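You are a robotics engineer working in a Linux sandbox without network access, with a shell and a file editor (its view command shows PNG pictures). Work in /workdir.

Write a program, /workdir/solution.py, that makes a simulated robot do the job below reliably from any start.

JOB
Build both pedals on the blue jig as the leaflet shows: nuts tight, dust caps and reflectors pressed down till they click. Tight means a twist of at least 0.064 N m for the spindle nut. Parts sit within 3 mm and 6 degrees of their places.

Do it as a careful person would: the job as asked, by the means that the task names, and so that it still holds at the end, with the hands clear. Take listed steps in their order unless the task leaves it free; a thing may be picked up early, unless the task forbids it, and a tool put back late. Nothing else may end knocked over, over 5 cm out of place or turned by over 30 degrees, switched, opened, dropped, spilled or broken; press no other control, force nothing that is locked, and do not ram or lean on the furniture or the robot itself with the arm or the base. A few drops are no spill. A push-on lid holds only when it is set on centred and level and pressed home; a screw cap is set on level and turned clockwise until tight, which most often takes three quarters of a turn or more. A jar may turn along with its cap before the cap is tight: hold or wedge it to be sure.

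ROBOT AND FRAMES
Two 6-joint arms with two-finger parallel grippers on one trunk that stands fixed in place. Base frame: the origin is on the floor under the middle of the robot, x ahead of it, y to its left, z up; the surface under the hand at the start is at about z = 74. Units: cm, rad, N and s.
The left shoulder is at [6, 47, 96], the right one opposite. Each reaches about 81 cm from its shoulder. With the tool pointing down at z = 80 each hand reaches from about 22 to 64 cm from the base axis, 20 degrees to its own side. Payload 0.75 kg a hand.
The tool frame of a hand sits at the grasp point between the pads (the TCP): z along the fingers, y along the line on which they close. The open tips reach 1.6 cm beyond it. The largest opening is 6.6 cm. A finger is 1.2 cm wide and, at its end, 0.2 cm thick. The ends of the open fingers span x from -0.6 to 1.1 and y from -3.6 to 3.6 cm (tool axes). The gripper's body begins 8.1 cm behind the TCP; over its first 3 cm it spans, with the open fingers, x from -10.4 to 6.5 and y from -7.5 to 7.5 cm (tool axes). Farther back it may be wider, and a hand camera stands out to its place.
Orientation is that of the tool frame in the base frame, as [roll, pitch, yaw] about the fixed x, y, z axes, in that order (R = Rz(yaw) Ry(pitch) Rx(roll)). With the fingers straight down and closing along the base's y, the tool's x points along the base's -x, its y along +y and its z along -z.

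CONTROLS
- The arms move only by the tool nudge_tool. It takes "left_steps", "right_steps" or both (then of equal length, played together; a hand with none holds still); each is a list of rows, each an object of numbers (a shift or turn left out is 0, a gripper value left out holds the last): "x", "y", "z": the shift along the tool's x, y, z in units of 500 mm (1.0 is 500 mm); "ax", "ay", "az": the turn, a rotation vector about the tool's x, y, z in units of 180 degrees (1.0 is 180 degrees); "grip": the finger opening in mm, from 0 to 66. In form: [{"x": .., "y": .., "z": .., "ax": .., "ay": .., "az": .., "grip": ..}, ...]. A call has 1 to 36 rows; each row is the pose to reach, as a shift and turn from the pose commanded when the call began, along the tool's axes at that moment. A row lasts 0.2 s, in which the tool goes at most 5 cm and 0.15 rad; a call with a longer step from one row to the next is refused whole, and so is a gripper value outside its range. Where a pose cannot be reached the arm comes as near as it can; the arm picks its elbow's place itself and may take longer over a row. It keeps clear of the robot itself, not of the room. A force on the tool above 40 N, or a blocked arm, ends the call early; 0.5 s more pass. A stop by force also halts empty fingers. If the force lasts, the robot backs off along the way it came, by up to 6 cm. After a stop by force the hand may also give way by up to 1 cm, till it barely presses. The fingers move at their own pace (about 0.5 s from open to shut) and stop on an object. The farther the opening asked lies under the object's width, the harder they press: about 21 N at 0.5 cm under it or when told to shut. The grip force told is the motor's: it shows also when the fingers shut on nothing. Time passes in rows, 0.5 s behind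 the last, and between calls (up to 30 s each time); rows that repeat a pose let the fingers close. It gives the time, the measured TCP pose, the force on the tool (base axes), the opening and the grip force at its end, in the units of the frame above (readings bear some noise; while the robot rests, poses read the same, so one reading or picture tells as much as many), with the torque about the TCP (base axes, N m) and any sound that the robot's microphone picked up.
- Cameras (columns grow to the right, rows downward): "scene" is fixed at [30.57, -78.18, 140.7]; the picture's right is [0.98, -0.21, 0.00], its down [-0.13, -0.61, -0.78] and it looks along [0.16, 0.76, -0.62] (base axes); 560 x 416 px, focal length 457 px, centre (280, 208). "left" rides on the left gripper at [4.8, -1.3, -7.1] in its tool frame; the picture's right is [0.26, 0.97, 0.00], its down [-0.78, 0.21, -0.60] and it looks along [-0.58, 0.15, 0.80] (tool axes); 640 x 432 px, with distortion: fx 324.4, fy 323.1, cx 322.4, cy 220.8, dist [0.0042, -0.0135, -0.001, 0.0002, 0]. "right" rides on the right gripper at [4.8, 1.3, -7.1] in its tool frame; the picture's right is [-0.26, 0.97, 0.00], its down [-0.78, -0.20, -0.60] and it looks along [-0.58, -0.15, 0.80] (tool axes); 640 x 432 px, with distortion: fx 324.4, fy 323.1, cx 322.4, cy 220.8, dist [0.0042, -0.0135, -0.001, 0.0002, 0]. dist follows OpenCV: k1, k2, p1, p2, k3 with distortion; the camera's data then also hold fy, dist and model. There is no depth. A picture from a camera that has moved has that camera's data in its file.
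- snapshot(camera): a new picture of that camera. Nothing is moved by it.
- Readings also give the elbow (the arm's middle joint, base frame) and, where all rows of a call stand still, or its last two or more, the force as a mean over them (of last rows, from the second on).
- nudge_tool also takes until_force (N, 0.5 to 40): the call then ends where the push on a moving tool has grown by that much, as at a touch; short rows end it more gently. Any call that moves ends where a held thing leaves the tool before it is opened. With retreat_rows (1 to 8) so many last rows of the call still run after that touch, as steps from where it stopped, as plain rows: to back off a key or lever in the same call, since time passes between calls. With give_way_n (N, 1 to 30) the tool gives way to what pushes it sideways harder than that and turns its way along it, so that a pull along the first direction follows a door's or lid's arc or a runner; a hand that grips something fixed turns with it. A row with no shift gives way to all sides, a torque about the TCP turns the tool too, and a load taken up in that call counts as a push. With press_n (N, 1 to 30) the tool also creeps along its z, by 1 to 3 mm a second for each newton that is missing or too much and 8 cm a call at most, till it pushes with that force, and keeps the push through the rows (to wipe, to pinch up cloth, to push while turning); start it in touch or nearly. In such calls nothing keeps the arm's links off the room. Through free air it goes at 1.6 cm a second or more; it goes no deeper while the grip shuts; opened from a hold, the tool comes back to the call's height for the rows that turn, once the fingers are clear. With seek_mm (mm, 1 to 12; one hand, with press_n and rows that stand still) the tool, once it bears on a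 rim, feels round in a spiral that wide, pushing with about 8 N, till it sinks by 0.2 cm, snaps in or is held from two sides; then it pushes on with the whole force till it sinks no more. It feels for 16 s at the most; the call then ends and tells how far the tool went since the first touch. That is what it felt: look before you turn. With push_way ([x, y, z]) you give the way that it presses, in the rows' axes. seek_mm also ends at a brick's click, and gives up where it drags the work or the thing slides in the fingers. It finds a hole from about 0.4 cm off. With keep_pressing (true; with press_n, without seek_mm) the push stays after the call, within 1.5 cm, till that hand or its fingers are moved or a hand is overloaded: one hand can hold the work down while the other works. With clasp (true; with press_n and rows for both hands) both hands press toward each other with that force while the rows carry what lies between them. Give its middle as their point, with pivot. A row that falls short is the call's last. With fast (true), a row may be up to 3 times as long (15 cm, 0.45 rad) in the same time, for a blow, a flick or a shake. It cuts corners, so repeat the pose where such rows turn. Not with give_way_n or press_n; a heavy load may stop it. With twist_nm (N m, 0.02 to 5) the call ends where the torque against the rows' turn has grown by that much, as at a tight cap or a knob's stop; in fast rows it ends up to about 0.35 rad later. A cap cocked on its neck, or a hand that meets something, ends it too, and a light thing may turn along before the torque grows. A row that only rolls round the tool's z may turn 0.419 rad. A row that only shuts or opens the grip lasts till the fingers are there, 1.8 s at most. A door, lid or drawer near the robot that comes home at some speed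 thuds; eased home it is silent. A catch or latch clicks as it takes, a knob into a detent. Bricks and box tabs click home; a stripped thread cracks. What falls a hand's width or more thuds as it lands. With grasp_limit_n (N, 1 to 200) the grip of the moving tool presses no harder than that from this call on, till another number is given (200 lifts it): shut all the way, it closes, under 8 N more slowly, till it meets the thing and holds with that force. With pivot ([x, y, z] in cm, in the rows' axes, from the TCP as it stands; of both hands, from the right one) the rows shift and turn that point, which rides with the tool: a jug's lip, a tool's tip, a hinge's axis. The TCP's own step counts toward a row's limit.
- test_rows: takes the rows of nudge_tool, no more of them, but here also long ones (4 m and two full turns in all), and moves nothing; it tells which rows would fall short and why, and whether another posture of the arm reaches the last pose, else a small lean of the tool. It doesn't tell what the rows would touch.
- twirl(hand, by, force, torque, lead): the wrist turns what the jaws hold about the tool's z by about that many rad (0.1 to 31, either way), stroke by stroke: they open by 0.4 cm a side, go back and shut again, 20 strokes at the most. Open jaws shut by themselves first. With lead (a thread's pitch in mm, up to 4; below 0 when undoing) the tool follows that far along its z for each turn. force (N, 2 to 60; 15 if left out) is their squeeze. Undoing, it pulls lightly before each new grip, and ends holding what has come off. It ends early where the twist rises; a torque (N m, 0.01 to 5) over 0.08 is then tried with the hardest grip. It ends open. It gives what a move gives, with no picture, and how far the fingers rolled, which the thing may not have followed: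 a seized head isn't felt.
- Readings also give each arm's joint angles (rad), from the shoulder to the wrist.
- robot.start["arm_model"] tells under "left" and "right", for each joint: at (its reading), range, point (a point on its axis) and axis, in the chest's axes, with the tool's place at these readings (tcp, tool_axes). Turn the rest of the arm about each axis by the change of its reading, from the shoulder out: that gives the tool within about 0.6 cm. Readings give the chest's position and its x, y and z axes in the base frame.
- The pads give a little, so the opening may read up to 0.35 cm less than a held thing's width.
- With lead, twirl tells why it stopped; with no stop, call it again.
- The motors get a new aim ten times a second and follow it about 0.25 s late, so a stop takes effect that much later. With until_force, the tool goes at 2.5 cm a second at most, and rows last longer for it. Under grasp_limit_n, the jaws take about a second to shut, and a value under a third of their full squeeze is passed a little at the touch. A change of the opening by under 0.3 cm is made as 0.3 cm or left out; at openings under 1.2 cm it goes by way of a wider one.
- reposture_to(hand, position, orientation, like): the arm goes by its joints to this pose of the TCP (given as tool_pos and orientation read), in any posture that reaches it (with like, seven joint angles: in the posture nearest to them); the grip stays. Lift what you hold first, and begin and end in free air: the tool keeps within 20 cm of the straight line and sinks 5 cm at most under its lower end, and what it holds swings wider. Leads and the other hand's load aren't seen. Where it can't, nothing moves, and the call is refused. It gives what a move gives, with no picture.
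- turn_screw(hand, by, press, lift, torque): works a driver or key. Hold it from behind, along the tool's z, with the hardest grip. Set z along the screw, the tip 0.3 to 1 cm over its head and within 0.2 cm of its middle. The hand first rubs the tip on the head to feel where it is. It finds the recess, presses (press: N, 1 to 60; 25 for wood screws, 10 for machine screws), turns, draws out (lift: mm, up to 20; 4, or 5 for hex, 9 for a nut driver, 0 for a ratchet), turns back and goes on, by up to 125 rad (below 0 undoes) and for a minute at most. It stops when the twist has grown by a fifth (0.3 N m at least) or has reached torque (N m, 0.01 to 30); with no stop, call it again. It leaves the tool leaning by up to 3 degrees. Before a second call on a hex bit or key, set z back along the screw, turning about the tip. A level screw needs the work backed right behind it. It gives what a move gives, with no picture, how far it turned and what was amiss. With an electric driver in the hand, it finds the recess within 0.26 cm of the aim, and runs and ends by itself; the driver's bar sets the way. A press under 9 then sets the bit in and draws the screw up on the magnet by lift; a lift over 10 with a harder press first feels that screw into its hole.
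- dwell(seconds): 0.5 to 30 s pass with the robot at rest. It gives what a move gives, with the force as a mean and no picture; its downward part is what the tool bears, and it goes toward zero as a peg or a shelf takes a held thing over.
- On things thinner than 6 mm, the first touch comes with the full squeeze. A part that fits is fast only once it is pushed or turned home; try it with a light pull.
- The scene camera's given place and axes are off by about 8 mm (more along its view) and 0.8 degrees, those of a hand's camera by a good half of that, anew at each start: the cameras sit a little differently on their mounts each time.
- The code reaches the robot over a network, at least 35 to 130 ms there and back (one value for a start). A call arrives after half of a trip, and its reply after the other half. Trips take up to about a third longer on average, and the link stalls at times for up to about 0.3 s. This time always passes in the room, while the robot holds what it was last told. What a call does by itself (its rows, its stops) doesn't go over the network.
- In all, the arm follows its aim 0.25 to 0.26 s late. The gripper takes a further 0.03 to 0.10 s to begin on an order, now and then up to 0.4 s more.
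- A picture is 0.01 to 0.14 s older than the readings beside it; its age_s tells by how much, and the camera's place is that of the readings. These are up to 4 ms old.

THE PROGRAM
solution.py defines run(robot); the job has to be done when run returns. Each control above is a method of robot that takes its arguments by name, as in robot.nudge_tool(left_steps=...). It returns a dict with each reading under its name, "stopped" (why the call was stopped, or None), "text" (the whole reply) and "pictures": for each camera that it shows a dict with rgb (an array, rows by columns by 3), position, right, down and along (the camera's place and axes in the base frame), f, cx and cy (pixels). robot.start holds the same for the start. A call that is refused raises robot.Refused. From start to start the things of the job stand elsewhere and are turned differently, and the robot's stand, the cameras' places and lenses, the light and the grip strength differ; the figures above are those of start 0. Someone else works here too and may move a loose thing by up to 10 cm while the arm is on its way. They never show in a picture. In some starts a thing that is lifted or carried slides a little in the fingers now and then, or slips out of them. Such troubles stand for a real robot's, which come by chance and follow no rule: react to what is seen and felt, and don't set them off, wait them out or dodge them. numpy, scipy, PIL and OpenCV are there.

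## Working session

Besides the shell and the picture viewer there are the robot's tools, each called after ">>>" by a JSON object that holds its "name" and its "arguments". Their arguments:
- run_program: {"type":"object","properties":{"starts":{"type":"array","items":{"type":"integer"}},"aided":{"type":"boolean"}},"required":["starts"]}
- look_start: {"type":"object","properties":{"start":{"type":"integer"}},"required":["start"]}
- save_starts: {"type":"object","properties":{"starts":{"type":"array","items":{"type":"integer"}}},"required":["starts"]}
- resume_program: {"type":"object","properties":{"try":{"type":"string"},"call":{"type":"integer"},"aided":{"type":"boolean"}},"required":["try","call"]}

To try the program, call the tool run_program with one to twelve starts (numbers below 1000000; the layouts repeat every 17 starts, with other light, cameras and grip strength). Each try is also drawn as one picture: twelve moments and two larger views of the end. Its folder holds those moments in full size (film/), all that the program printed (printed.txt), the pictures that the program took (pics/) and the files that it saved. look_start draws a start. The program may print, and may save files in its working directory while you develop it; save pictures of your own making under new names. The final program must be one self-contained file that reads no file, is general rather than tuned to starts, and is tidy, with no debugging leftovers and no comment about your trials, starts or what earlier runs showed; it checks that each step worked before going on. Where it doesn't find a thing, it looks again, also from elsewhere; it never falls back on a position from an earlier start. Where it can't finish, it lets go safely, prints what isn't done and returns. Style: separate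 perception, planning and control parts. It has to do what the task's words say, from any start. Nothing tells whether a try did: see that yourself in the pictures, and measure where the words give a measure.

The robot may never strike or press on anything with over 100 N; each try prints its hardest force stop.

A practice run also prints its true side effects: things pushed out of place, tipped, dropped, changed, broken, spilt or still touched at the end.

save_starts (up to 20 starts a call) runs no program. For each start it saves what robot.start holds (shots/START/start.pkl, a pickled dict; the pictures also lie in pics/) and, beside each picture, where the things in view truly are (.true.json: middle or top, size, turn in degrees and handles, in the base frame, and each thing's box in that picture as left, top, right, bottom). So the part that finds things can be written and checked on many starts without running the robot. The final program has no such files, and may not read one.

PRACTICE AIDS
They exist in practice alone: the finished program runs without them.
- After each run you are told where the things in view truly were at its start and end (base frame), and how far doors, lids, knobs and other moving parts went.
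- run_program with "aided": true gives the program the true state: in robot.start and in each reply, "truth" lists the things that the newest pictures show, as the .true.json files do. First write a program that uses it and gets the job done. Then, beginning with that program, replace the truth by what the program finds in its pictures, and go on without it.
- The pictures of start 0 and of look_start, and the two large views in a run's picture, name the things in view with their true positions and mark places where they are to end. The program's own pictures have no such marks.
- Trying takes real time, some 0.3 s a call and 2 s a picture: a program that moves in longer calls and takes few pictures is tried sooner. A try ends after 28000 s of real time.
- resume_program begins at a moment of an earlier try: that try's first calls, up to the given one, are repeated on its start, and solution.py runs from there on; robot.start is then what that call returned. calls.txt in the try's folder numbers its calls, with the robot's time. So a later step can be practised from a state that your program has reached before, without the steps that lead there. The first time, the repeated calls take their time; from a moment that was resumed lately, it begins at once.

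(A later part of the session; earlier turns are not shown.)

```bash
cd /workdir; cat src/p6_scene.py
```

```text
# ======================================================================================
# Perception: finding the things
# ======================================================================================

PALETTE = ('table', 'wood', 'jig', 'green', 'orange', 'black', 'white')
TELLTALE = {'body': 'green', 'cap': 'black', 'seal': 'black', 'reflector': 'orange'}
HEADED = ('spindle', 'body', 'cap', 'reflector')
BACKDROPS = {'table': 0.05, 'wood': 0.12, 'jig': 0.25, 'plate': 0.14}
TABLE_AREA = np.array([[22.0, -60.0], [92.0, 60.0]])
CELL = 0.4
FARTHEST = 74.0
SPINS = tuple(spread(0.003, [0.03, 0.03, degrees]) for degrees in (1.5, 6, 14))
SHOVES = (spread([0.5, 0.5, 0], [0, 0, 2]), spread([1.5, 1.5, 0], [0, 0, 6]))
LEVEL, LEANING = spread([0.4, 0.4, 0.04], [1, 1, 8]), spread(0.4, 8)

# A pose that a loose part may have, with its agreement with the views and the doubt about it.
Guess = collections.namedtuple('Guess', 'agreement pose doubt')


class Mishap(Exception):
    """A step went wrong; the text says how."""


def grown(mask, pixels):
    return cv2.dilate(mask.astype(np.uint8), np.ones((2 * pixels + 1,) * 2, np.uint8)) > 0


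def table_grid(height):
    return np.stack(np.meshgrid(*(np.arange(low, high, CELL) for low, high in TABLE_AREA.T), [float(height)], indexing='ij'), -1)[:, :, 0]


def on_table(points):
    return np.all((points[..., :2] > TABLE_AREA[0]) & (points[..., :2] < TABLE_AREA[1]), axis=-1)


class HandView(View):
    """A picture by a hand's camera, with the colour class of each pixel and what the fingers leave free."""

    def __init__(self, picture, hand, things):
        super().__init__(picture, hand.camera, things + hand.fingers)
        self.hand, self.reading, self.gap = hand, camera_pose(picture) @ inverse(hand.mount), hand.gap
        self.recall()
        self.fit(hand.fingers)

    def recall(self, things=None):
        """Puts the hand back, in the belief, to where it took this picture, and takes up things found since."""
        self.hand.moved_to(self.reading, self.gap)
        if things is not None:
            self.things = things + self.hand.fingers
        return self

    def free(self):
        covered = sum(self.silhouette(finger.shape.solids, finger.pose) for finger in self.hand.fingers)
        return ~grown(covered, 8)

    def classes(self):
        """Each pixel's place in the palette; the table tells the light's colour."""
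        smooth = cv2.GaussianBlur(self.features, (0, 0), 0.8)
        table = self.free & (np.abs(smooth - NOMINAL[COLOUR_ID['table']]) < [0.45, 0.12, 0.17]).all(2)
        if table.mean() > 0.03:
            smooth -= (np.median(smooth[table], axis=0) - NOMINAL[COLOUR_ID['table']]) * [1, 0.6, 0.6]
        errors = [np.square(smooth - NOMINAL[COLOUR_ID[name]]) @ np.float32([0.3, 1, 1]) for name in PALETTE]
        return np.argmin(errors, axis=0).astype(np.uint8)

    def coloured(self, name):
        return self.free & (self.classes == PALETTE.index(name))

    def _backdrop(self):
        """The colour of the bare top that each pixel should show, or -1 where a known thing is in the way."""
        expected = np.where(on_table(self.on_level(np.indices(self.size).T, TABLE)), COLOUR_ID['table'], -1)
        solids = [(thing, k, thing.pose) for thing in self.things for k in range(len(thing.shape.solids))]
        for thing, k, place in sorted(solids, key=lambda one: apply(one[2], one[0].shape.solids[one[1]])[:, 2].max()):
            solid = thing.shape.solids[k]
            expected[self.silhouette([solid], place) > 0] = -1
            if (thing.name, k) in (('tray', 0), ('jig', 0), ('jig', 1)):
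                expected[self.silhouette([solid[solid[:, 2] == solid[:, 2].max()]], place) > 0] = thing.shape.colours[k]
        return expected

    def evidence(self, kind):
        """Per pixel, from 1 where a part of a kind seems to show to -1 where a bare top does; 0 where that can't be told.
        A part with no colour of its own shows by differing from the top around it by more than that top varies."""
        expected, smooth = self._backdrop(), cv2.GaussianBlur(self.features, (0, 0), 1.0)
        result = np.zeros(expected.shape, np.float32)
        for name, variation in BACKDROPS.items():
            area = self.free & ~grown(expected != COLOUR_ID[name], 3)
            if kind in TELLTALE:
                result[area] = (2.0 * self.coloured(TELLTALE[kind])[area] - 1) * ((name, TELLTALE[kind]) != ('plate', 'black'))
            elif area.any():
                filled = np.where(area[..., None], self.rgb, np.median(self.rgb[area], axis=0).astype(np.uint8))
                change = (smooth - colour_features(cv2.medianBlur(filled, 51)))[area]
                change[:, 0] *= np.where(change[:, 0] > 0, 0.7, 0.3)
                result[area] = np.clip(2 * np.linalg.norm(change, axis=1) / variation - 2, -0.6, 1)
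        return cv2.GaussianBlur(result, (0, 0), 1.0)


class Hunt:
    """Searches the evidence of some views for the poses of a part that agree with it best."""

    def __init__(self, scene, part, views):
        self.shape, self.ways, self.rng = part.shape, RESTS[part.name] + LANDINGS[part.name], np.random.default_rng(0)
        self.maps = [(view, view.recall(scene.things).camera.pose, view.evidence(part.name)) for view in views]
        self.points = self.rng.permutation(part.shape.surface(part.shape.radius / 8)[len(part.shape.points):])[:70] - part.shape.middle
        self.faces = 2 / np.ptp(part.shape.points, axis=0) / np.sum(1 / np.ptp(part.shape.points, axis=0))
        self.grid = table_grid(0)
        self.grid[..., 2] = scene.level_at(self.grid.reshape(-1, 3)).reshape(self.grid.shape[:2])

    def _levels(self, points):
        cells = np.clip(np.round((points[..., :2] - TABLE_AREA[0]) / CELL), 0, np.subtract(self.grid.shape[:2], 1)).astype(int)
        return self.grid[cells[..., 0], cells[..., 1], 2]

    def _evidence(self, points):
        """For each view that may show some rows of points, its place and its evidence at them."""
        middle = points.mean((0, 1))
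        for view, camera, evidence in self.maps:
            if np.ptp(points[..., 1]) > 60 or view.inside(view.project(apply(inverse(camera), middle)), -120):
                pixels = view.project(apply(inverse(camera), points)).astype(np.float32)
                yield camera[:3, 3], cv2.remap(evidence, pixels, None, cv2.INTER_LINEAR)

    def agreement(self, middles, axes):
        """How much evidence each of many poses covers, less a toll for sinking into a top or hovering over it."""
        points = middles[:, None] + self.points @ axes.transpose(0, 2, 1)
        heights = np.sort(points[..., 2] - self._levels(points), axis=1)
        toll = np.maximum(-heights[:, 2] - 0.1, 0) * 0.3 + np.maximum(heights[:, 0] - 0.2, 0) * 0.06
        return sum(evidence.mean(1) * (np.abs(np.einsum('ij,ijk->ik', unit(middles - eye), axes)) @ self.faces)
                   for eye, evidence in self._evidence(points)) - toll

    def _seeds(self, near, within):
        """The points on or over the tops where the views agree most that something is."""
        layers = np.array([self.grid + share * self.shape.radius * EZ for share in (0.1, 0.4, 1)])
        values = np.array([cv2.blur(sum(evidence for _, evidence in self._evidence(layer)), (2, 2)) for layer in layers])
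        values[:, (np.linalg.norm((self.grid - near)[..., :2], axis=2) > within) | (self.grid[..., 0] > FARTHEST)] = 0
        for _ in range(8):
            best = np.unravel_index(np.argmax(values), values.shape)
            if values[best] < 0.25:
                return
            yield layers[best]
            values[np.linalg.norm((layers - layers[best])[..., :2], axis=3) < max(self.shape.radius * 0.7, 2)] = 0

    def _evolve(self, middles, axes, level):
        """Improves poses by ever smaller random changes, on their level or in all ways, and gives the best."""
        for size in (1, 1, 0.7, 0.5, 0.35, 0.25, 0.15):
            scores = self.agreement(middles, axes)
            best = np.argsort(-scores)[:10][np.arange(240) % 10]
            shifts, turns = self.rng.normal(size=(2, 240, 3)) * size * (np.arange(240) >= 10)[:, None]
            shifts, turns = (shifts * [1, 1, 0], turns * EZ) if level else (shifts, turns)
            middles = middles[best] + shifts * (0.3 + 0.1 * self.shape.radius)
            axes = Rotation.from_rotvec(turns * 0.25).as_matrix() @ axes[best]
        return Guess(scores.max(), pose(middles[0] - axes[0] @ self.shape.middle, axes[0]), LEVEL if level else LEANING)

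    def guesses(self, near, within):
        """The poses near a point that agree best, the best first."""
        found = []
        for seed, way in itertools.product(self._seeds(near, within), self.ways):
            axes = Rotation.from_rotvec(np.outer(self.rng.uniform(0, 2 * math.pi, 600), EZ)).as_matrix() @ way
            middles = seed - np.einsum('ijk,ik->ij', axes, self.rng.choice(self.points, 600))
            middles[:, 2] = self._levels(middles) + apply(resting(self.shape, way, 0 * EZ), self.shape.middle)[2]
            found.append(self._evolve(middles, axes, True))
            if self._levels(middles).max() > TABLE or self._levels(seed + 2 * self.shape.radius * unit(middles - seed)).max() > TABLE:
                found.append(self._evolve(middles, axes, False))
        return sorted((guess for guess in found if guess.agreement > 0.1), key=lambda guess: -guess.agreement)

    def leads(self, near, within):
        """The best poses at a few separate spots."""
        leads = []
        for guess in self.guesses(near, within):
            if all(np.linalg.norm(apply(guess.pose - lead, self.shape.middle)[:2]) > self.shape.radius + 2 for lead in leads):
                leads.append(guess.pose)
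        return leads[:3]


def best_patch(views, colour, level, patch, rim, yaws, allowed=lambda places: True):
    """The pose on the table at which a patch of a colour, with other colours in a rim round it, fits the views best.
    Patch and rim are rectangles given by two corners."""
    grid = table_grid(level)
    votes, seen = np.zeros(grid.shape[:2]), np.zeros(grid.shape[:2])
    for view in views:
        pixels = view.recall().pixels(grid).astype(np.float32)
        visible, coloured = (cv2.remap(mask.astype(np.uint8), pixels, None, cv2.INTER_NEAREST)
                             for mask in (view.free, view.coloured(colour)))
        votes, seen = votes + 2.0 * coloured - visible, seen + visible
    span = np.arange(-62, 63) * CELL
    best = (-np.inf, None)
    for yaw in yaws:
        local = np.stack(np.meshgrid(span, span, indexing='ij'), -1) @ rz(yaw)[:2, :2]
        inner, outer = (np.all((local > corners[0]) & (local < corners[1]), axis=2) for corners in (patch, rim))
        score = cv2.filter2D(votes / (seen + 0.5), -1, 2.0 * inner - outer, borderType=cv2.BORDER_CONSTANT)
        place = np.unravel_index(np.argmax(np.where(allowed(grid), score, -np.inf)), score.shape)
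        best = max(best, (score[place] / outer.sum(), pose(grid[place], rz(yaw))), key=lambda pair: pair[0])
    return best


class Part(Thing):
    """A part of a pedal. Its state is 'lost', 'free', 'held' or 'built'; a held one has a holder and a grasp.
    Most have a home on a tray. Failures are the tool's poses at which it could not be taken."""

    def __init__(self, belief, kind):
        super().__init__(belief, kind, SHAPES[kind], None, pose(), spread(0, 0))
        self.state, self.holder, self.grasp = 'lost', None, None
        self.tray, self.home, self.failures = None, None, []

    @property
    def centre(self):
        return apply(self.pose, self.shape.middle)

    def lose(self):
        self.attach(None)
        self.state, self.holder = 'lost', None


class Pedal:
    """One socket of the jig. A spindle rocks in it under a push, so all that is built rides on a frame that may sway."""

    def __init__(self, jig, side):
        self.side, self.body = side, None
        self.seat = Frame(jig.belief, jig, pose((0, side * SOCKET_Y, SOCKET_FLOOR)), spread(0.03, [0.4, 0.4, 0]))
        self.sway = Frame(jig.belief, self.seat, pose(), spread(0, 0))

    def rock(self, degrees, rise=0.0):
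        """Expects the spindle upright and seated, give or take an angle and a height."""
        self.sway.reset(self.seat, pose(), spread([degrees / 60, degrees / 60, degrees / 30 + rise], [degrees, degrees, 0]))

    @property
    def yaw(self):
        """The body's turn against the jig's own axes; in line with the jig it is a quarter turn."""
        return math.atan2(self.body.local[1, 0], self.body.local[0, 0])


class Scene:
    """The hands, the fixed things and the parts, as far as they are known."""

    def __init__(self, robot):
        self.robot, self.belief = robot, Belief()
        self.hands = [Hand(self.belief, name, robot.start) for name in ('left', 'right')]
        self.jig = Thing(self.belief, 'jig', jig_shape(), None, pose(), spread(0, 0))
        self.leaflet = Thing(self.belief, 'leaflet', leaflet_shape(), None, pose(), spread(0, 0))
        self.trays = {side: Thing(self.belief, 'tray', tray_shape(side), None, pose(), spread(0, 0)) for side in (1, -1)}
        self.kits = {side: [Part(self.belief, name.strip(' 12')) for name in (*TRAY_PLACES, 'body', 'cap')] for side in (1, -1)}
        self.parts = self.kits[1] + self.kits[-1]
        self.pedals = {side: Pedal(self.jig, side) for side in (1, -1)}
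        self.fixed = []

    @property
    def floor(self):
        """The height over which only known things stand."""
        return TABLE if self.fixed else TABLE + 16

    @property
    def things(self):
        return self.fixed + [part for part in self.parts if part.state != 'lost']

    def view(self, hand):
        return HandView(self.robot.snapshot(camera=hand.name)['pictures'][hand.name], hand, self.things)

    @contextlib.contextmanager
    def recalling(self):
        """Lets older views be used, and afterwards puts the hands back where they are."""
        yield
        for hand in self.hands:
            hand.moved_to(hand.latest, hand.gap)

    @contextlib.contextmanager
    def imagining(self, moves):
        """Lets parts stand elsewhere for a while; each move is a part, a parent frame and a pose in it."""
        before = [(part, part.parent, part.local) for part, _, _ in moves]
        for part, parent, local in moves:
            part.parent, part.local = parent, local
        yield
        for part, parent, local in before:
            part.parent, part.local = parent, local

    def group(self, base):
        """A fixed thing with the parts that stand in it."""
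        def root(frame):
            return root(frame.parent) if frame.parent else frame
        return [thing for thing in self.things if root(thing) is base]

    def anchor(self, view, skip=()):
        """Fits the jig and the trays with what they hold, which also tells where the hand is. A tray may have been shoved."""
        supports = []
        for base in (self.jig, *self.trays.values()):
            supports.append((view.fit([thing for thing in self.group(base) if thing not in skip]), view.count))
            if base is not self.jig and supports[-1][0] < 0.25 and view.count > 150:
                view.track(base, SHOVES, pose(apply(base.pose, base.shape.middle)), 0.65)
        return sum(support * count for support, count in supports) / (sum(count for _, count in supports) + 1)

    def lay_out(self, views):
        """Finds the jig, the trays with their parts and the leaflet in views from above; tells whether it did."""
        rough = spread([1.0, 1.0, 0.01], [0.01, 0.01, 3])
        score, place = best_patch(views, 'jig', TABLE + JIG_TOP, ((-1.8, -9.2), (1.8, 9.2)), ((-4, -12), (4, 12)),
                                  np.arange(-88, 90, 4) * DEG)
        self.jig.reset(None, shifted(place, -JIG_TOP * EZ), rough)
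        for side, tray in self.trays.items():
            found, place = best_patch(views, 'wood', TABLE + TRAY_HEIGHT, ((-11.5, -12.5), (11.5, 12.5)), ((-14, -15), (14, 15)),
                                      np.arange(-45, 46, 3) * DEG, lambda at: side * (at[..., 1] - self.jig.position[1]) > 5)
            tray.reset(None, place @ pose(-tray.shape.centres[0] * [1, 1, 0]), rough)
            score = min(score, found)
            for part, at in zip(self.kits[side], TRAY_PLACES.values()):
                yaw = {'nut': 30, 'reflector': 90}.get(part.name, 0) * DEG
                part.reset(tray, pose(np.multiply(at, [1, side, 1]), rz(yaw)), spread([0.06, 0.06, 0.02], [0.5, 0.5, 2]))
                part.state, part.tray, part.home = 'free', tray, part.local
        if score < 0.15:
            return False
        self.fixed = [self.jig, *self.trays.values()]
        views = sorted(views, key=lambda view: -np.sum(view.coloured('wood')) - 4 * np.sum(view.coloured('jig')))
        supports = [self.anchor(view.recall(self.things)) for view in views]
        _, place = best_patch(views, 'white', TABLE, ((0, -21), (5, 21)), ((-3, -23), (5, 23)), np.arange(-30, 31, 3) * DEG,
                              lambda at: at[..., 0] > self.jig.position[0] + 5)
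        self.leaflet.reset(None, place, rough)
        self.fixed.append(self.leaflet)
        for view in views:
            view.recall(self.things).fit([self.leaflet])
        return np.median(supports) > 0.5

    def level_at(self, points):
        """The height of the table, tray or jig under each point."""
        levels = np.full(len(points), TABLE)
        for thing, solid in ((self.trays[1], 0), (self.trays[-1], 0), (self.jig, 0), (self.jig, 1)):
            corners, local = thing.shape.solids[solid], apply(inverse(thing.pose), points)
            over = np.all((local > corners.min(0))[:, :2] & (local < corners.max(0))[:, :2], axis=1)
            levels[over] = thing.position[2] + corners[:, 2].max()
        return levels

    def _fit_guess(self, part, guess, views):
        """Fits a guess to the views that show most of it; gives the mean support and how like the part it looks."""
        part.reset(None, guess.pose, guess.doubt)
        areas = [np.sum(view.recall().silhouette(part.shape.solids, guess.pose) & view.free) for view in views]
        fits = [(view.recall(self.things + [part]).fit([part], 0.3), view.count, view.likeness(part, self.belief.zero()))
                for view in (views[k] for k in np.argsort(areas)[::-1][:3] if areas[k] > 0.15 * max(areas))]
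        supports, counts, likenesses = np.reshape(fits, (-1, 3)).T
        return np.array([supports, likenesses]) @ counts / max(counts.sum(), 1) * (counts.sum() >= 14)

    def spot(self, part, views, near=np.zeros(3), within=np.inf):
        """Looks for a loose part as it lay last, in its holder and among what the views leave unexplained.
        Tells whether it was found. A part that is alike at both ends is taken to face up, or else toward the robot."""
        def merit(guess):
            with self.belief.trying():
                support, likeness = self._fit_guess(part, guess, views)
                agreement = hunt.agreement(part.centre[None], part.pose[None, :3, :3])[0]
            return (support + 0.6 * likeness + 0.6 * agreement / scale - 0.08 * (guess.doubt is LEANING)) * (support > 0.5)

        last, part.state = part.pose, 'lost'
        hunt = Hunt(self, part, views)
        guesses = hunt.guesses(near, within)
        scale = max([0.5] + [guess.agreement for guess in guesses])
        guesses = [guess for guess in guesses[:7] if guess.agreement > 0.4 * scale]
        if on_table(last[:3, 3]) and last[2, 3] < TABLE + 6:
            guesses.append(Guess(0, last, LEVEL))
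        guesses += [guess._replace(pose=flipped(part.shape, guess.pose)) for guess in guesses if part.name in HEADED]
        if part.tray and np.linalg.norm(((home := part.tray.pose @ part.home)[:3, 3] - near)[:2]) < within:
            guesses.append(Guess(0, home, LEVEL))
        merits = [merit(guess) for guess in guesses]
        if max(merits, default=0) <= 0:
            return False
        self._fit_guess(part, guesses[np.argmax(merits)], views)
        if part.name not in HEADED and part.axis @ (EZ - EX / 2) < 0:
            part.local = part.local @ pose(2 * part.shape.middle, INVERTED)
        part.state = 'free'
        return True

    @staticmethod
    def confirms(view, part):
        """Whether a view shows a part where it is thought to be, by its edges and its colours.
        The collar under a seal has the same edges and mirrors dark things, so a seal has to show more clearly."""
        return view.fit([part]) * view.presence(part) > (0.6 if part.name == 'seal' else 0.22)

    def follow_spin(self, view, body):
        """Fits a body that may have turned on its spindle. If it has turned far, the green in the view tells how far."""
        def overlap(by):
            covered = (view.silhouette(body.shape.solids, body.pose @ pose(axes=rz(by))) > 0) & clear
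            return 2 * np.sum(covered & view.coloured('green')) - np.sum(covered)

        if view.track(body, SPINS, body.pose, 0.55) < 0.55:
            before, clear = body.local, view.free.copy()
            for other in self.things:
                if other.name == 'body' and other is not body:
                    clear &= view.silhouette(other.shape.solids, other.pose) == 0
            body.local = before @ pose(axes=rz(max(np.arange(-90, 90, 5) * DEG, key=overlap)))
            if view.track(body, SPINS[1:], body.pose, 0.55) < 0.55:
                body.local = before

    def check_loose(self, view, skip):
        """Gives up the places of loose parts that should show in a view and don't: they have been moved."""
        for part in self.parts:
            if part.state == 'free' and part.parent is None and part is not skip and part.name in TELLTALE:
                if view.fit([part]) < 0.3 and view.count > 45:
                    part.lose()
```

```bash
cd /workdir; cat src/p4_view.py; cat dev/fd.py
```

```text
# ======================================================================================
# Perception: fitting the models to a picture
# ======================================================================================

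class Outline:
    """Points along the edges that a thing should show, with the colour step expected across each."""

    def __init__(self, thing, points, normals, steps, creases):
        self.thing, self.points, self.normals, self.steps, self.creases = thing, points, normals, steps, creases
        self.targets = self.strengths = self.residuals = np.zeros(len(points))

    def support(self):
        """The share of the outline that the picture bears out."""
        weights = np.where(self.creases, 0.3, 1.0)
        found = np.minimum(2 * self.strengths, 1) * (np.abs(self.residuals) < 1.5)
        return float(weights @ found / (weights.sum() + 3))


class View:
    """One picture, the frame of the camera that took it and the things that may show in it."""

    def __init__(self, picture, camera, things):
        self.rgb, self.camera, self.things, self.belief = picture['rgb'], camera, things, camera.belief
        self.focal = np.array([picture['f'], picture.get('fy', picture['f'])])
        self.centre = np.array([picture['cx'], picture['cy']])
        self.dist = np.array(picture.get('dist', np.zeros(5)), float)
        self.size = np.array(self.rgb.shape[1::-1])
        self.features = colour_features(self.rgb)
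        self.count = 0

    def _distort(self, flat):
        k1, k2, p1, p2, k3 = self.dist
        x, y = flat[..., 0], flat[..., 1]
        r2 = np.minimum(x * x + y * y, 2.5)
        tangent = np.stack([2 * p1 * x * y + p2 * (r2 + 2 * x * x), p1 * (r2 + 2 * y * y) + 2 * p2 * x * y], -1)
        return flat * (1 + r2 * (k1 + r2 * (k2 + r2 * k3)))[..., None] + tangent

    def project(self, local):
        """Pixels of points given in the camera's frame."""
        return self._distort(local[..., :2] / np.maximum(local[..., 2:], 0.5)) * self.focal + self.centre

    def rays(self, pixels):
        """Unit rays in the camera's frame through pixels."""
        seen = flat = (pixels - self.centre) / self.focal
        for _ in range(2):
            flat = flat + seen - self._distort(flat)
        return unit(np.concatenate([flat, np.ones_like(flat[..., :1])], -1))

    def pixels(self, points):
        """Pixels of points given in the base frame."""
        return self.project(apply(inverse(self.camera.pose), points))

    def inside(self, pixels, margin=3):
        return np.all((pixels > margin) & (pixels < self.size - 1 - margin), axis=-1)

    def on_level(self, pixels, height):
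        """Where the rays through pixels meet a level plane."""
        camera = self.camera.pose
        rays = self.rays(np.asarray(pixels, float)) @ camera[:3, :3].T
        return camera[:3, 3] + rays * ((height - camera[2, 3]) / np.minimum(rays[..., 2:], -1e-3))

    def cast(self, pixels, delta, without=None):
        """Depth, thing (-1 for none), solid, face and colour that the models show at pixels."""
        rays, camera = self.rays(pixels), self.camera.placed(delta)[0]
        depth, hits = np.full(len(rays), np.inf), np.full((4, len(rays)), -1)
        hits[3] = COLOUR_ID['table']
        for k, thing in enumerate(self.things):
            eye = inverse(thing.placed(delta)[0]) @ camera
            reach, solid, face = thing.shape.cast(eye[:3, 3], rays @ eye[:3, :3].T)
            nearer = (reach < depth) & (thing is not without)
            depth[nearer] = reach[nearer]
            hits[:, nearer] = np.stack([np.full(len(rays), k), solid, face, thing.shape.colours[solid]])[:, nearer]
        return (depth, *hits)

    def silhouette(self, solids, place, mask=None):
        """A mask of the pixels that solids cover at a pose."""
        mask = np.zeros(self.rgb.shape[:2], np.uint8) if mask is None else mask
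        local = inverse(self.camera.pose) @ place
        for points in solids:
            seen = apply(local, points)
            if seen[:, 2].max() > 1:
                corners = np.round(16 * self.project(seen).clip(-4000, 4000)).astype(np.int32)
                cv2.fillConvexPoly(mask, cv2.convexHull(corners), 1, shift=4)
        return mask

    def _edge_points(self, thing, camera, delta, spacing):
        """Evenly spaced points on a thing's edges within the picture, with their solids and normals."""
        shape, local = thing.shape, inverse(camera) @ thing.placed(delta)[0]
        edges = shape.visible_edges(inverse(local)[:3, 3])
        ends = shape.points[shape.ends[edges]]
        lengths = np.linalg.norm(np.diff(self.project(apply(local, ends)), axis=1)[:, 0], axis=1).clip(1e-6, 900)
        total = np.concatenate([[0], np.cumsum(lengths)])
        marks = np.arange(spacing / 2, total[-1], spacing)
        edge = np.searchsorted(total, marks) - 1
        share = ((marks - total[edge]) / lengths[edge])[:, None]
        points = ends[edge, 0] * (1 - share) + ends[edge, 1] * share
        seen = apply(local, points)
        pixels = self.project(seen)
        tangents = unit(self.project(apply(local, points + 0.01 * unit(ends[edge, 1] - ends[edge, 0]))) - pixels)
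        keep = self.inside(pixels) & (seen[:, 2] > 2)
        return [a[keep] for a in (points, pixels, tangents[:, ::-1] * [1, -1], np.linalg.norm(seen, axis=1),
                                  shape.owners[edges[edge]])]

    def outlines(self, things, delta, spacing=3.0):
        """The outlines of things as the camera should see them, without their hidden stretches."""
        camera = self.camera.placed(delta)[0]
        parts = [self._edge_points(thing, camera, delta, spacing) for thing in things]
        points, pixels, normals, depths, solids = map(np.concatenate, zip(*parts))
        owners = np.repeat([self.things.index(thing) for thing in things], [len(part[0]) for part in parts])
        probes = pixels + np.array([-0.5, 0.5, -1.6, 1.6])[:, None, None] * normals
        reach, thing, solid, face, colour = (a.reshape(4, -1) for a in self.cast(probes.reshape(-1, 2), delta))
        own = ((thing == owners) & (solid == solids) & (np.abs(reach - depths) < 0.03 * depths))[:2]
        covered = (reach[:2] < depths - 0.03 * depths).any(0)
        crease = colour[2] == colour[3]
        broken = (np.abs(np.minimum(reach[0], 999) - np.minimum(reach[1], 999)) > 0.3) | (own.all(0) & (face[0] != face[1]))
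        usable = own.any(0) & ~covered & (colour[:2] == colour[2:]).all(0)
        usable &= ~crease | (broken & np.isin(colour[2], CREASED))
        outward, steps = np.where(own[0], 1.0, -1.0)[:, None], NOMINAL[colour[3]] - NOMINAL[colour[2]]
        crease |= np.isin(colour[2:], GLINTING).any(0) | (np.linalg.norm(steps, axis=1) < 0.15)
        steps = np.where(crease[:, None], [0.2, 0, 0], steps * outward)
        chosen = [(one, usable & (owners == self.things.index(one))) for one in things]
        return [Outline(one, points[k], (normals * outward)[k], steps[k], crease[k]) for one, k in chosen if k.sum() >= 5]

    @functools.lru_cache(maxsize=5)
    def _slopes(self, scale):
        """Colour steps to the right and downward, blurred to a scale."""
        blurred = cv2.GaussianBlur(self.features, (0, 0), scale) * (2.5 * math.hypot(scale, 1.2) / 8)
        return cv2.Sobel(blurred, -1, 1, 0), cv2.Sobel(blurred, -1, 0, 1)

    def _response(self, outline, pixels, scale):
        """How well the colour steps at pixels (points by trials by 2) match those of the outline.
        Where the hue changes as it should, shade may make either side the brighter one."""
        where = np.ascontiguousarray(pixels, np.float32)
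        right, down = (cv2.remap(s, where, None, cv2.INTER_LINEAR) for s in self._slopes(scale))
        normals, size = outline.normals[:, None, None].astype(np.float32), np.linalg.norm(outline.steps, axis=1)[:, None]
        across = right * normals[..., 0] + down * normals[..., 1]
        along = np.einsum('ijk,ik->ij', across, (outline.steps / size).astype(np.float32))
        hue = np.linalg.norm(outline.steps[:, 1:], axis=1, keepdims=True) + 1e-6
        tint = np.einsum('ijk,ik->ij', across[..., 1:], (outline.steps[:, 1:] / hue).astype(np.float32))
        shaded = np.hypot(tint, across[..., 0]) * np.clip(tint / (0.3 * hue), 0, 1) * (hue > 0.2)
        along = np.where(outline.creases[:, None], np.linalg.norm(across, axis=2), np.maximum(along, shaded))
        purity = along ** 2 / (np.sum(right ** 2 + down ** 2, axis=2) + 4e-4)
        return along, np.minimum(along / (0.6 * size), 1) * purity

    def _motion(self, outline, delta):
        """The outline's pixels, their change with a twist of the thing, and that twist per row."""
        (camera, carried), (place, jacobian) = self.camera.placed(delta), outline.thing.placed(delta)
        points = apply(place, outline.points)
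        x, y, z = (local := apply(inverse(camera), points)).T
        slope = np.array([[1 / z, 0 * z, -x / z ** 2], [0 * z, 1 / z, -y / z ** 2]]).transpose(2, 0, 1)
        slope = slope * self.focal[:, None] @ camera[:3, :3].T
        return self.project(local), np.concatenate([slope, np.cross(points[:, None], slope)], 2), jacobian - carried

    def _match(self, outline, delta, reach):
        """Looks along each normal for the nearest edge of the right colours."""
        pixels = self._motion(outline, delta)[0]
        offsets = np.arange(-reach - 1, reach + 1.1, 0.5)
        along, score = self._response(outline, pixels[:, None] + offsets[:, None] * outline.normals[:, None], 0.8)
        peaks = (along[:, 2:-2] >= along[:, 1:-3]) & (along[:, 2:-2] > along[:, 3:-1])
        best = np.argmax(score[:, 2:-2] * peaks * np.exp(-(offsets[2:-2] / reach) ** 2), axis=1) + 2
        rows = np.arange(len(best))
        before, peak, after = (along[rows, best + k] for k in (-2, 0, 2))
        fine = np.clip((before - after) / np.minimum(2 * (before - 2 * peak + after), -1e-6), -0.5, 0.5)
        outline.targets = np.sum(pixels * outline.normals, axis=1) + offsets[best] + fine
        outline.strengths = score[rows, best] * peaks[rows, best - 2]

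    def _step(self, outlines, delta, tolerance):
        """One robust Gauss-Newton step; each outline may be a little wider or larger than its model."""
        information, pull = np.zeros_like(self.belief.cov), np.zeros_like(delta)
        for outline in outlines:
            pixels, motion, twist = self._motion(outline, delta)
            outline.residuals = outline.targets - np.sum(pixels * outline.normals, axis=1)
            weights = outline.strengths * np.where(outline.creases, 0.4, 1) / (1 + (outline.residuals / tolerance) ** 2) ** 2
            weights = weights / (0.6 ** 2 * (1 + weights.sum() / 40))
            growth = np.sum((pixels - pixels.mean(0)) * outline.normals, axis=1) * 0.025 / outline.thing.shape.radius
            rows = np.column_stack([np.einsum('ij,ijk->ik', outline.normals, motion), outline.residuals,
                                    np.full(len(weights), 0.4), growth])
            sums = rows.T @ (rows * weights[:, None])
            sums = sums[:7, :7] - sums[:7, 7:] @ np.linalg.solve(sums[7:, 7:] + np.eye(2), sums[7:, :7])
            information += twist.T @ sums[:6, :6] @ twist
            pull += twist.T @ sums[:6, 6]
        cov = self.belief.cov
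        return np.linalg.solve(np.eye(len(delta)) + cov @ information, cov @ (pull + information @ delta)), information

    def _search(self, outlines, rng):
        """Tries many poses that the belief allows, from coarse to fine, and returns the best."""
        zero = self.belief.zero()
        values, vectors = np.linalg.eigh(self.belief.cov)
        root = vectors * np.sqrt(np.maximum(values, 0))
        every = max(1, sum(len(o.points) for o in outlines) // 200)
        few = [Outline(o.thing, *(a[::every] for a in (o.points, o.normals, o.steps, o.creases))) for o in outlines]
        starts, motions = zip(*[(p, m @ (t @ root)) for p, m, t in (self._motion(o, zero) for o in few)])
        stacked = np.concatenate(motions).reshape(-1, len(zero))
        _, sizes, modes = np.linalg.svd(stacked / math.sqrt(len(stacked) / 2), full_matrices=False)
        modes, sizes = modes[:7], sizes[:7]
        best, width = np.zeros((1, len(sizes))), 1.4 * sizes[0]
        while width > 1.5:
            scale = float(2 ** np.clip(round(math.log2(width / 4)), 0, 3))
            trials = best[rng.integers(len(best), size=700)]
            trials[1:] += rng.normal(size=(699, len(sizes))) * np.minimum(width / np.maximum(sizes, 1e-6), 1.2)
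            score = -0.003 * np.sum(trials ** 2, axis=1) * sum(len(o.points) for o in few)
            for outline, start, motion in zip(few, starts, motions):
                pixels = start[:, None] + (motion @ modes.T @ trials.T).transpose(0, 2, 1)
                score += np.where(outline.creases, 0.3, 1) @ self._response(outline, pixels, scale)[1]
            best, width = trials[np.argsort(-score)[:8]], width / 2.2
        return root @ modes.T @ best[0]

    def match(self, things, seed=0):
        """How well things can be made to fit, with that change of the belief and its information."""
        delta, information = self.belief.zero(), np.zeros_like(self.belief.cov)
        outlines = self.outlines(things, delta) if things else []
        if outlines:
            delta = self._search(outlines, np.random.default_rng(seed))
            for passes in (((7, 4.0), (5, 2.5)), ((4, 1.8), (3, 1.3), (2, 1.0))):
                outlines = self.outlines(things, delta)
                for reach, tolerance in passes:
                    for outline in outlines:
                        self._match(outline, delta, reach)
                    for _ in range(2):
                        delta, information = self._step(outlines, delta, tolerance)
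        counts = [len(outline.points) for outline in outlines]
        self.count = sum(counts)
        return np.dot(counts, [outline.support() for outline in outlines]) / max(self.count, 1), delta, information

    def fit(self, things, least=0.45):
        """Fits things together and, if the picture bears them out, takes the fit into the belief."""
        support, delta, information = self.match(things)
        if support >= least:
            self.belief.commit(delta, information)
        return support

    def track(self, thing, doubts, about=None, least=0.45):
        """Fits a thing that may have moved, allowing for the least of some doubts that gives a good fit."""
        before, best = self.belief.cov, (-np.inf,)
        for k, doubt in enumerate(doubts):
            self.belief.cov = before.copy()
            thing.loosen(doubt, about)
            support, delta, information = self.match([thing])
            if support - 0.05 * k > best[0]:
                best = support - 0.05 * k, support, delta, information, self.belief.cov
            if support > 0.72:
                break
        _, support, delta, information, cov = best
        self.belief.cov = cov if support >= least else before
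        if support >= least:
            self.belief.commit(delta, information)
        return support

    def _inner_pixels(self, thing, place):
        pixels = np.argwhere(cv2.erode(self.silhouette(thing.shape.solids, place), np.ones((3, 3), np.uint8)))
        return pixels[::len(pixels) // 600 + 1]

    def likeness(self, thing, delta):
        """How well the light and shade within a thing agree with its model, lit from above."""
        place = self.camera.pose @ inverse(self.camera.placed(delta)[0]) @ thing.placed(delta)[0]
        pixels = self._inner_pixels(thing, place)
        _, owner, solid, face, colour = self.cast(pixels[:, ::-1].astype(float), delta)
        own = owner == self.things.index(thing)
        if own.sum() < 20:
            return 0.0
        upward = np.array([thing.shape.planes[s][f, :3] for s, f in zip(solid[own], face[own])]) @ place[2, :3]
        errors = self.features[(*pixels[own].T, 0)] - NOMINAL[colour[own], 0] - 0.17 * upward
        return math.exp(-np.mean(np.abs(errors - np.median(errors))) / 0.07)

    def presence(self, thing):
        """The share of a thing's pixels whose colour is more like its own than like that of what lies behind it.
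        It is about a half where the colours don't tell."""
        pixels, weights = self._inner_pixels(thing, thing.pose), np.array([0.2, 1, 1])
        front, behind = (self.cast(pixels[:, ::-1].astype(float), self.belief.zero(), without)[4] for without in (None, thing))
        seen, telling = self.features[(*pixels.T,)], np.square(NOMINAL[front] - NOMINAL[behind]) @ weights > 0.2 ** 2
        nearer = np.square(seen - NOMINAL[front]) @ weights < np.square(seen - NOMINAL[behind]) @ weights
        return (np.sum(nearer & telling) + 8) / (np.sum(telling) + 16)


"""offline cases for the finder: case(run, ck, first, last) -> job, views"""
import sys, os, glob, pickle, copy, cv2, re, time
os.makedirs('/workdir/tmp/re', exist_ok=True); os.chdir('/workdir/tmp/re')
exec(compile(''.join(open(f).read() for f in sorted(glob.glob('/workdir/src/p*.py')) + ['/workdir/dev/rec.py']), 'solution.py', 'exec'))
print = builtins.print
def load_calls(run):
    calls = {}; f = open(run + '/calls.pkl', 'rb')
    while True:
        try: c = pickle.load(f); calls[c[0]] = c
        except Exception: return calls
def case(name, ck, first, last):
    run = '/workdir/runs/' + name; calls = load_calls(run)
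    pngs = sorted((p for p in glob.glob(run + '/pics/*.png') if not os.path.basename(p).startswith('000')), key=lambda p: int(os.path.basename(p).split('_')[0]))
    shots = dict(zip([n for n, c in calls.items() if c[1] == 'snapshot'], pngs))
    job = restore(f'{run}/ck/{ck}.pkl', None); scene, views = job.scene, []
    for n in range(first, last + 1):
        if n in shots:
            side, picture = next(iter(calls[n][3]['pictures'].items())); picture = dict(picture, rgb=cv2.imread(shots[n])[..., ::-1].copy())
            hand = next(h for h in scene.hands if h.name == side)
            hand.read(calls[max(k for k in calls if k < n and side + '_tool_pos' in calls[k][3])][3])
            views.append(HandView(picture, hand, scene.things)); views[-1].number = n; views[-1].free; scene.anchor(views[-1])
    return job, views
def overlay(view, things, rgb=None):
    im = (view.rgb if rgb is None else rgb).copy(); zero = view.belief.zero()
    view.recall([t for t in view.things if t.name != 'finger' and t not in things] + things)
    for o in view.outlines(things, zero, 4.0):
        for p in view._motion(o, zero)[0]: cv2.circle(im, tuple((p * 16).clip(-9e4, 9e4).astype(int).tolist()), 14, (255, 0, 255), -1, cv2.LINE_AA, 4)
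    return im
def sheet(ims, cols, scale, path='/workdir/tmp/a.png'):
    ims = [cv2.resize(i, None, fx=scale, fy=scale, interpolation=cv2.INTER_AREA) for i in ims]
    h, w = max(i.shape[0] for i in ims), max(i.shape[1] for i in ims); W = np.zeros((h * -(-len(ims) // cols), w * cols, 3), np.uint8)
    for j, im in enumerate(ims): W[j // cols * h:j // cols * h + im.shape[0], j % cols * w:j % cols * w + im.shape[1]] = im
    cv2.imwrite(path, W[..., ::-1])
def label(im, text):
    im = np.ascontiguousarray(im); cv2.putText(im, text, (4, 24), 0, 0.8, (255, 0, 0), 2, 16); return im
_restore = restore
def restore(path, robot):
    job = _restore(path, robot); sc = job.scene; sc.jig.shape = jig_shape()
    for side, kit in sc.kits.items():
        for part, at in itertools.zip_longest(kit, TRAY_PLACES.values()):
            if not hasattr(part, 'failures'): part.failures = []
            if not hasattr(part, 'tray'):
                part.tray, part.home = (sc.trays[side], pose(np.multiply(at, [1, side, 1]), rz({'nut': 30, 'reflector': 90}.get(part.name, 0) * DEG))) if at else (None, None)
    return job
```

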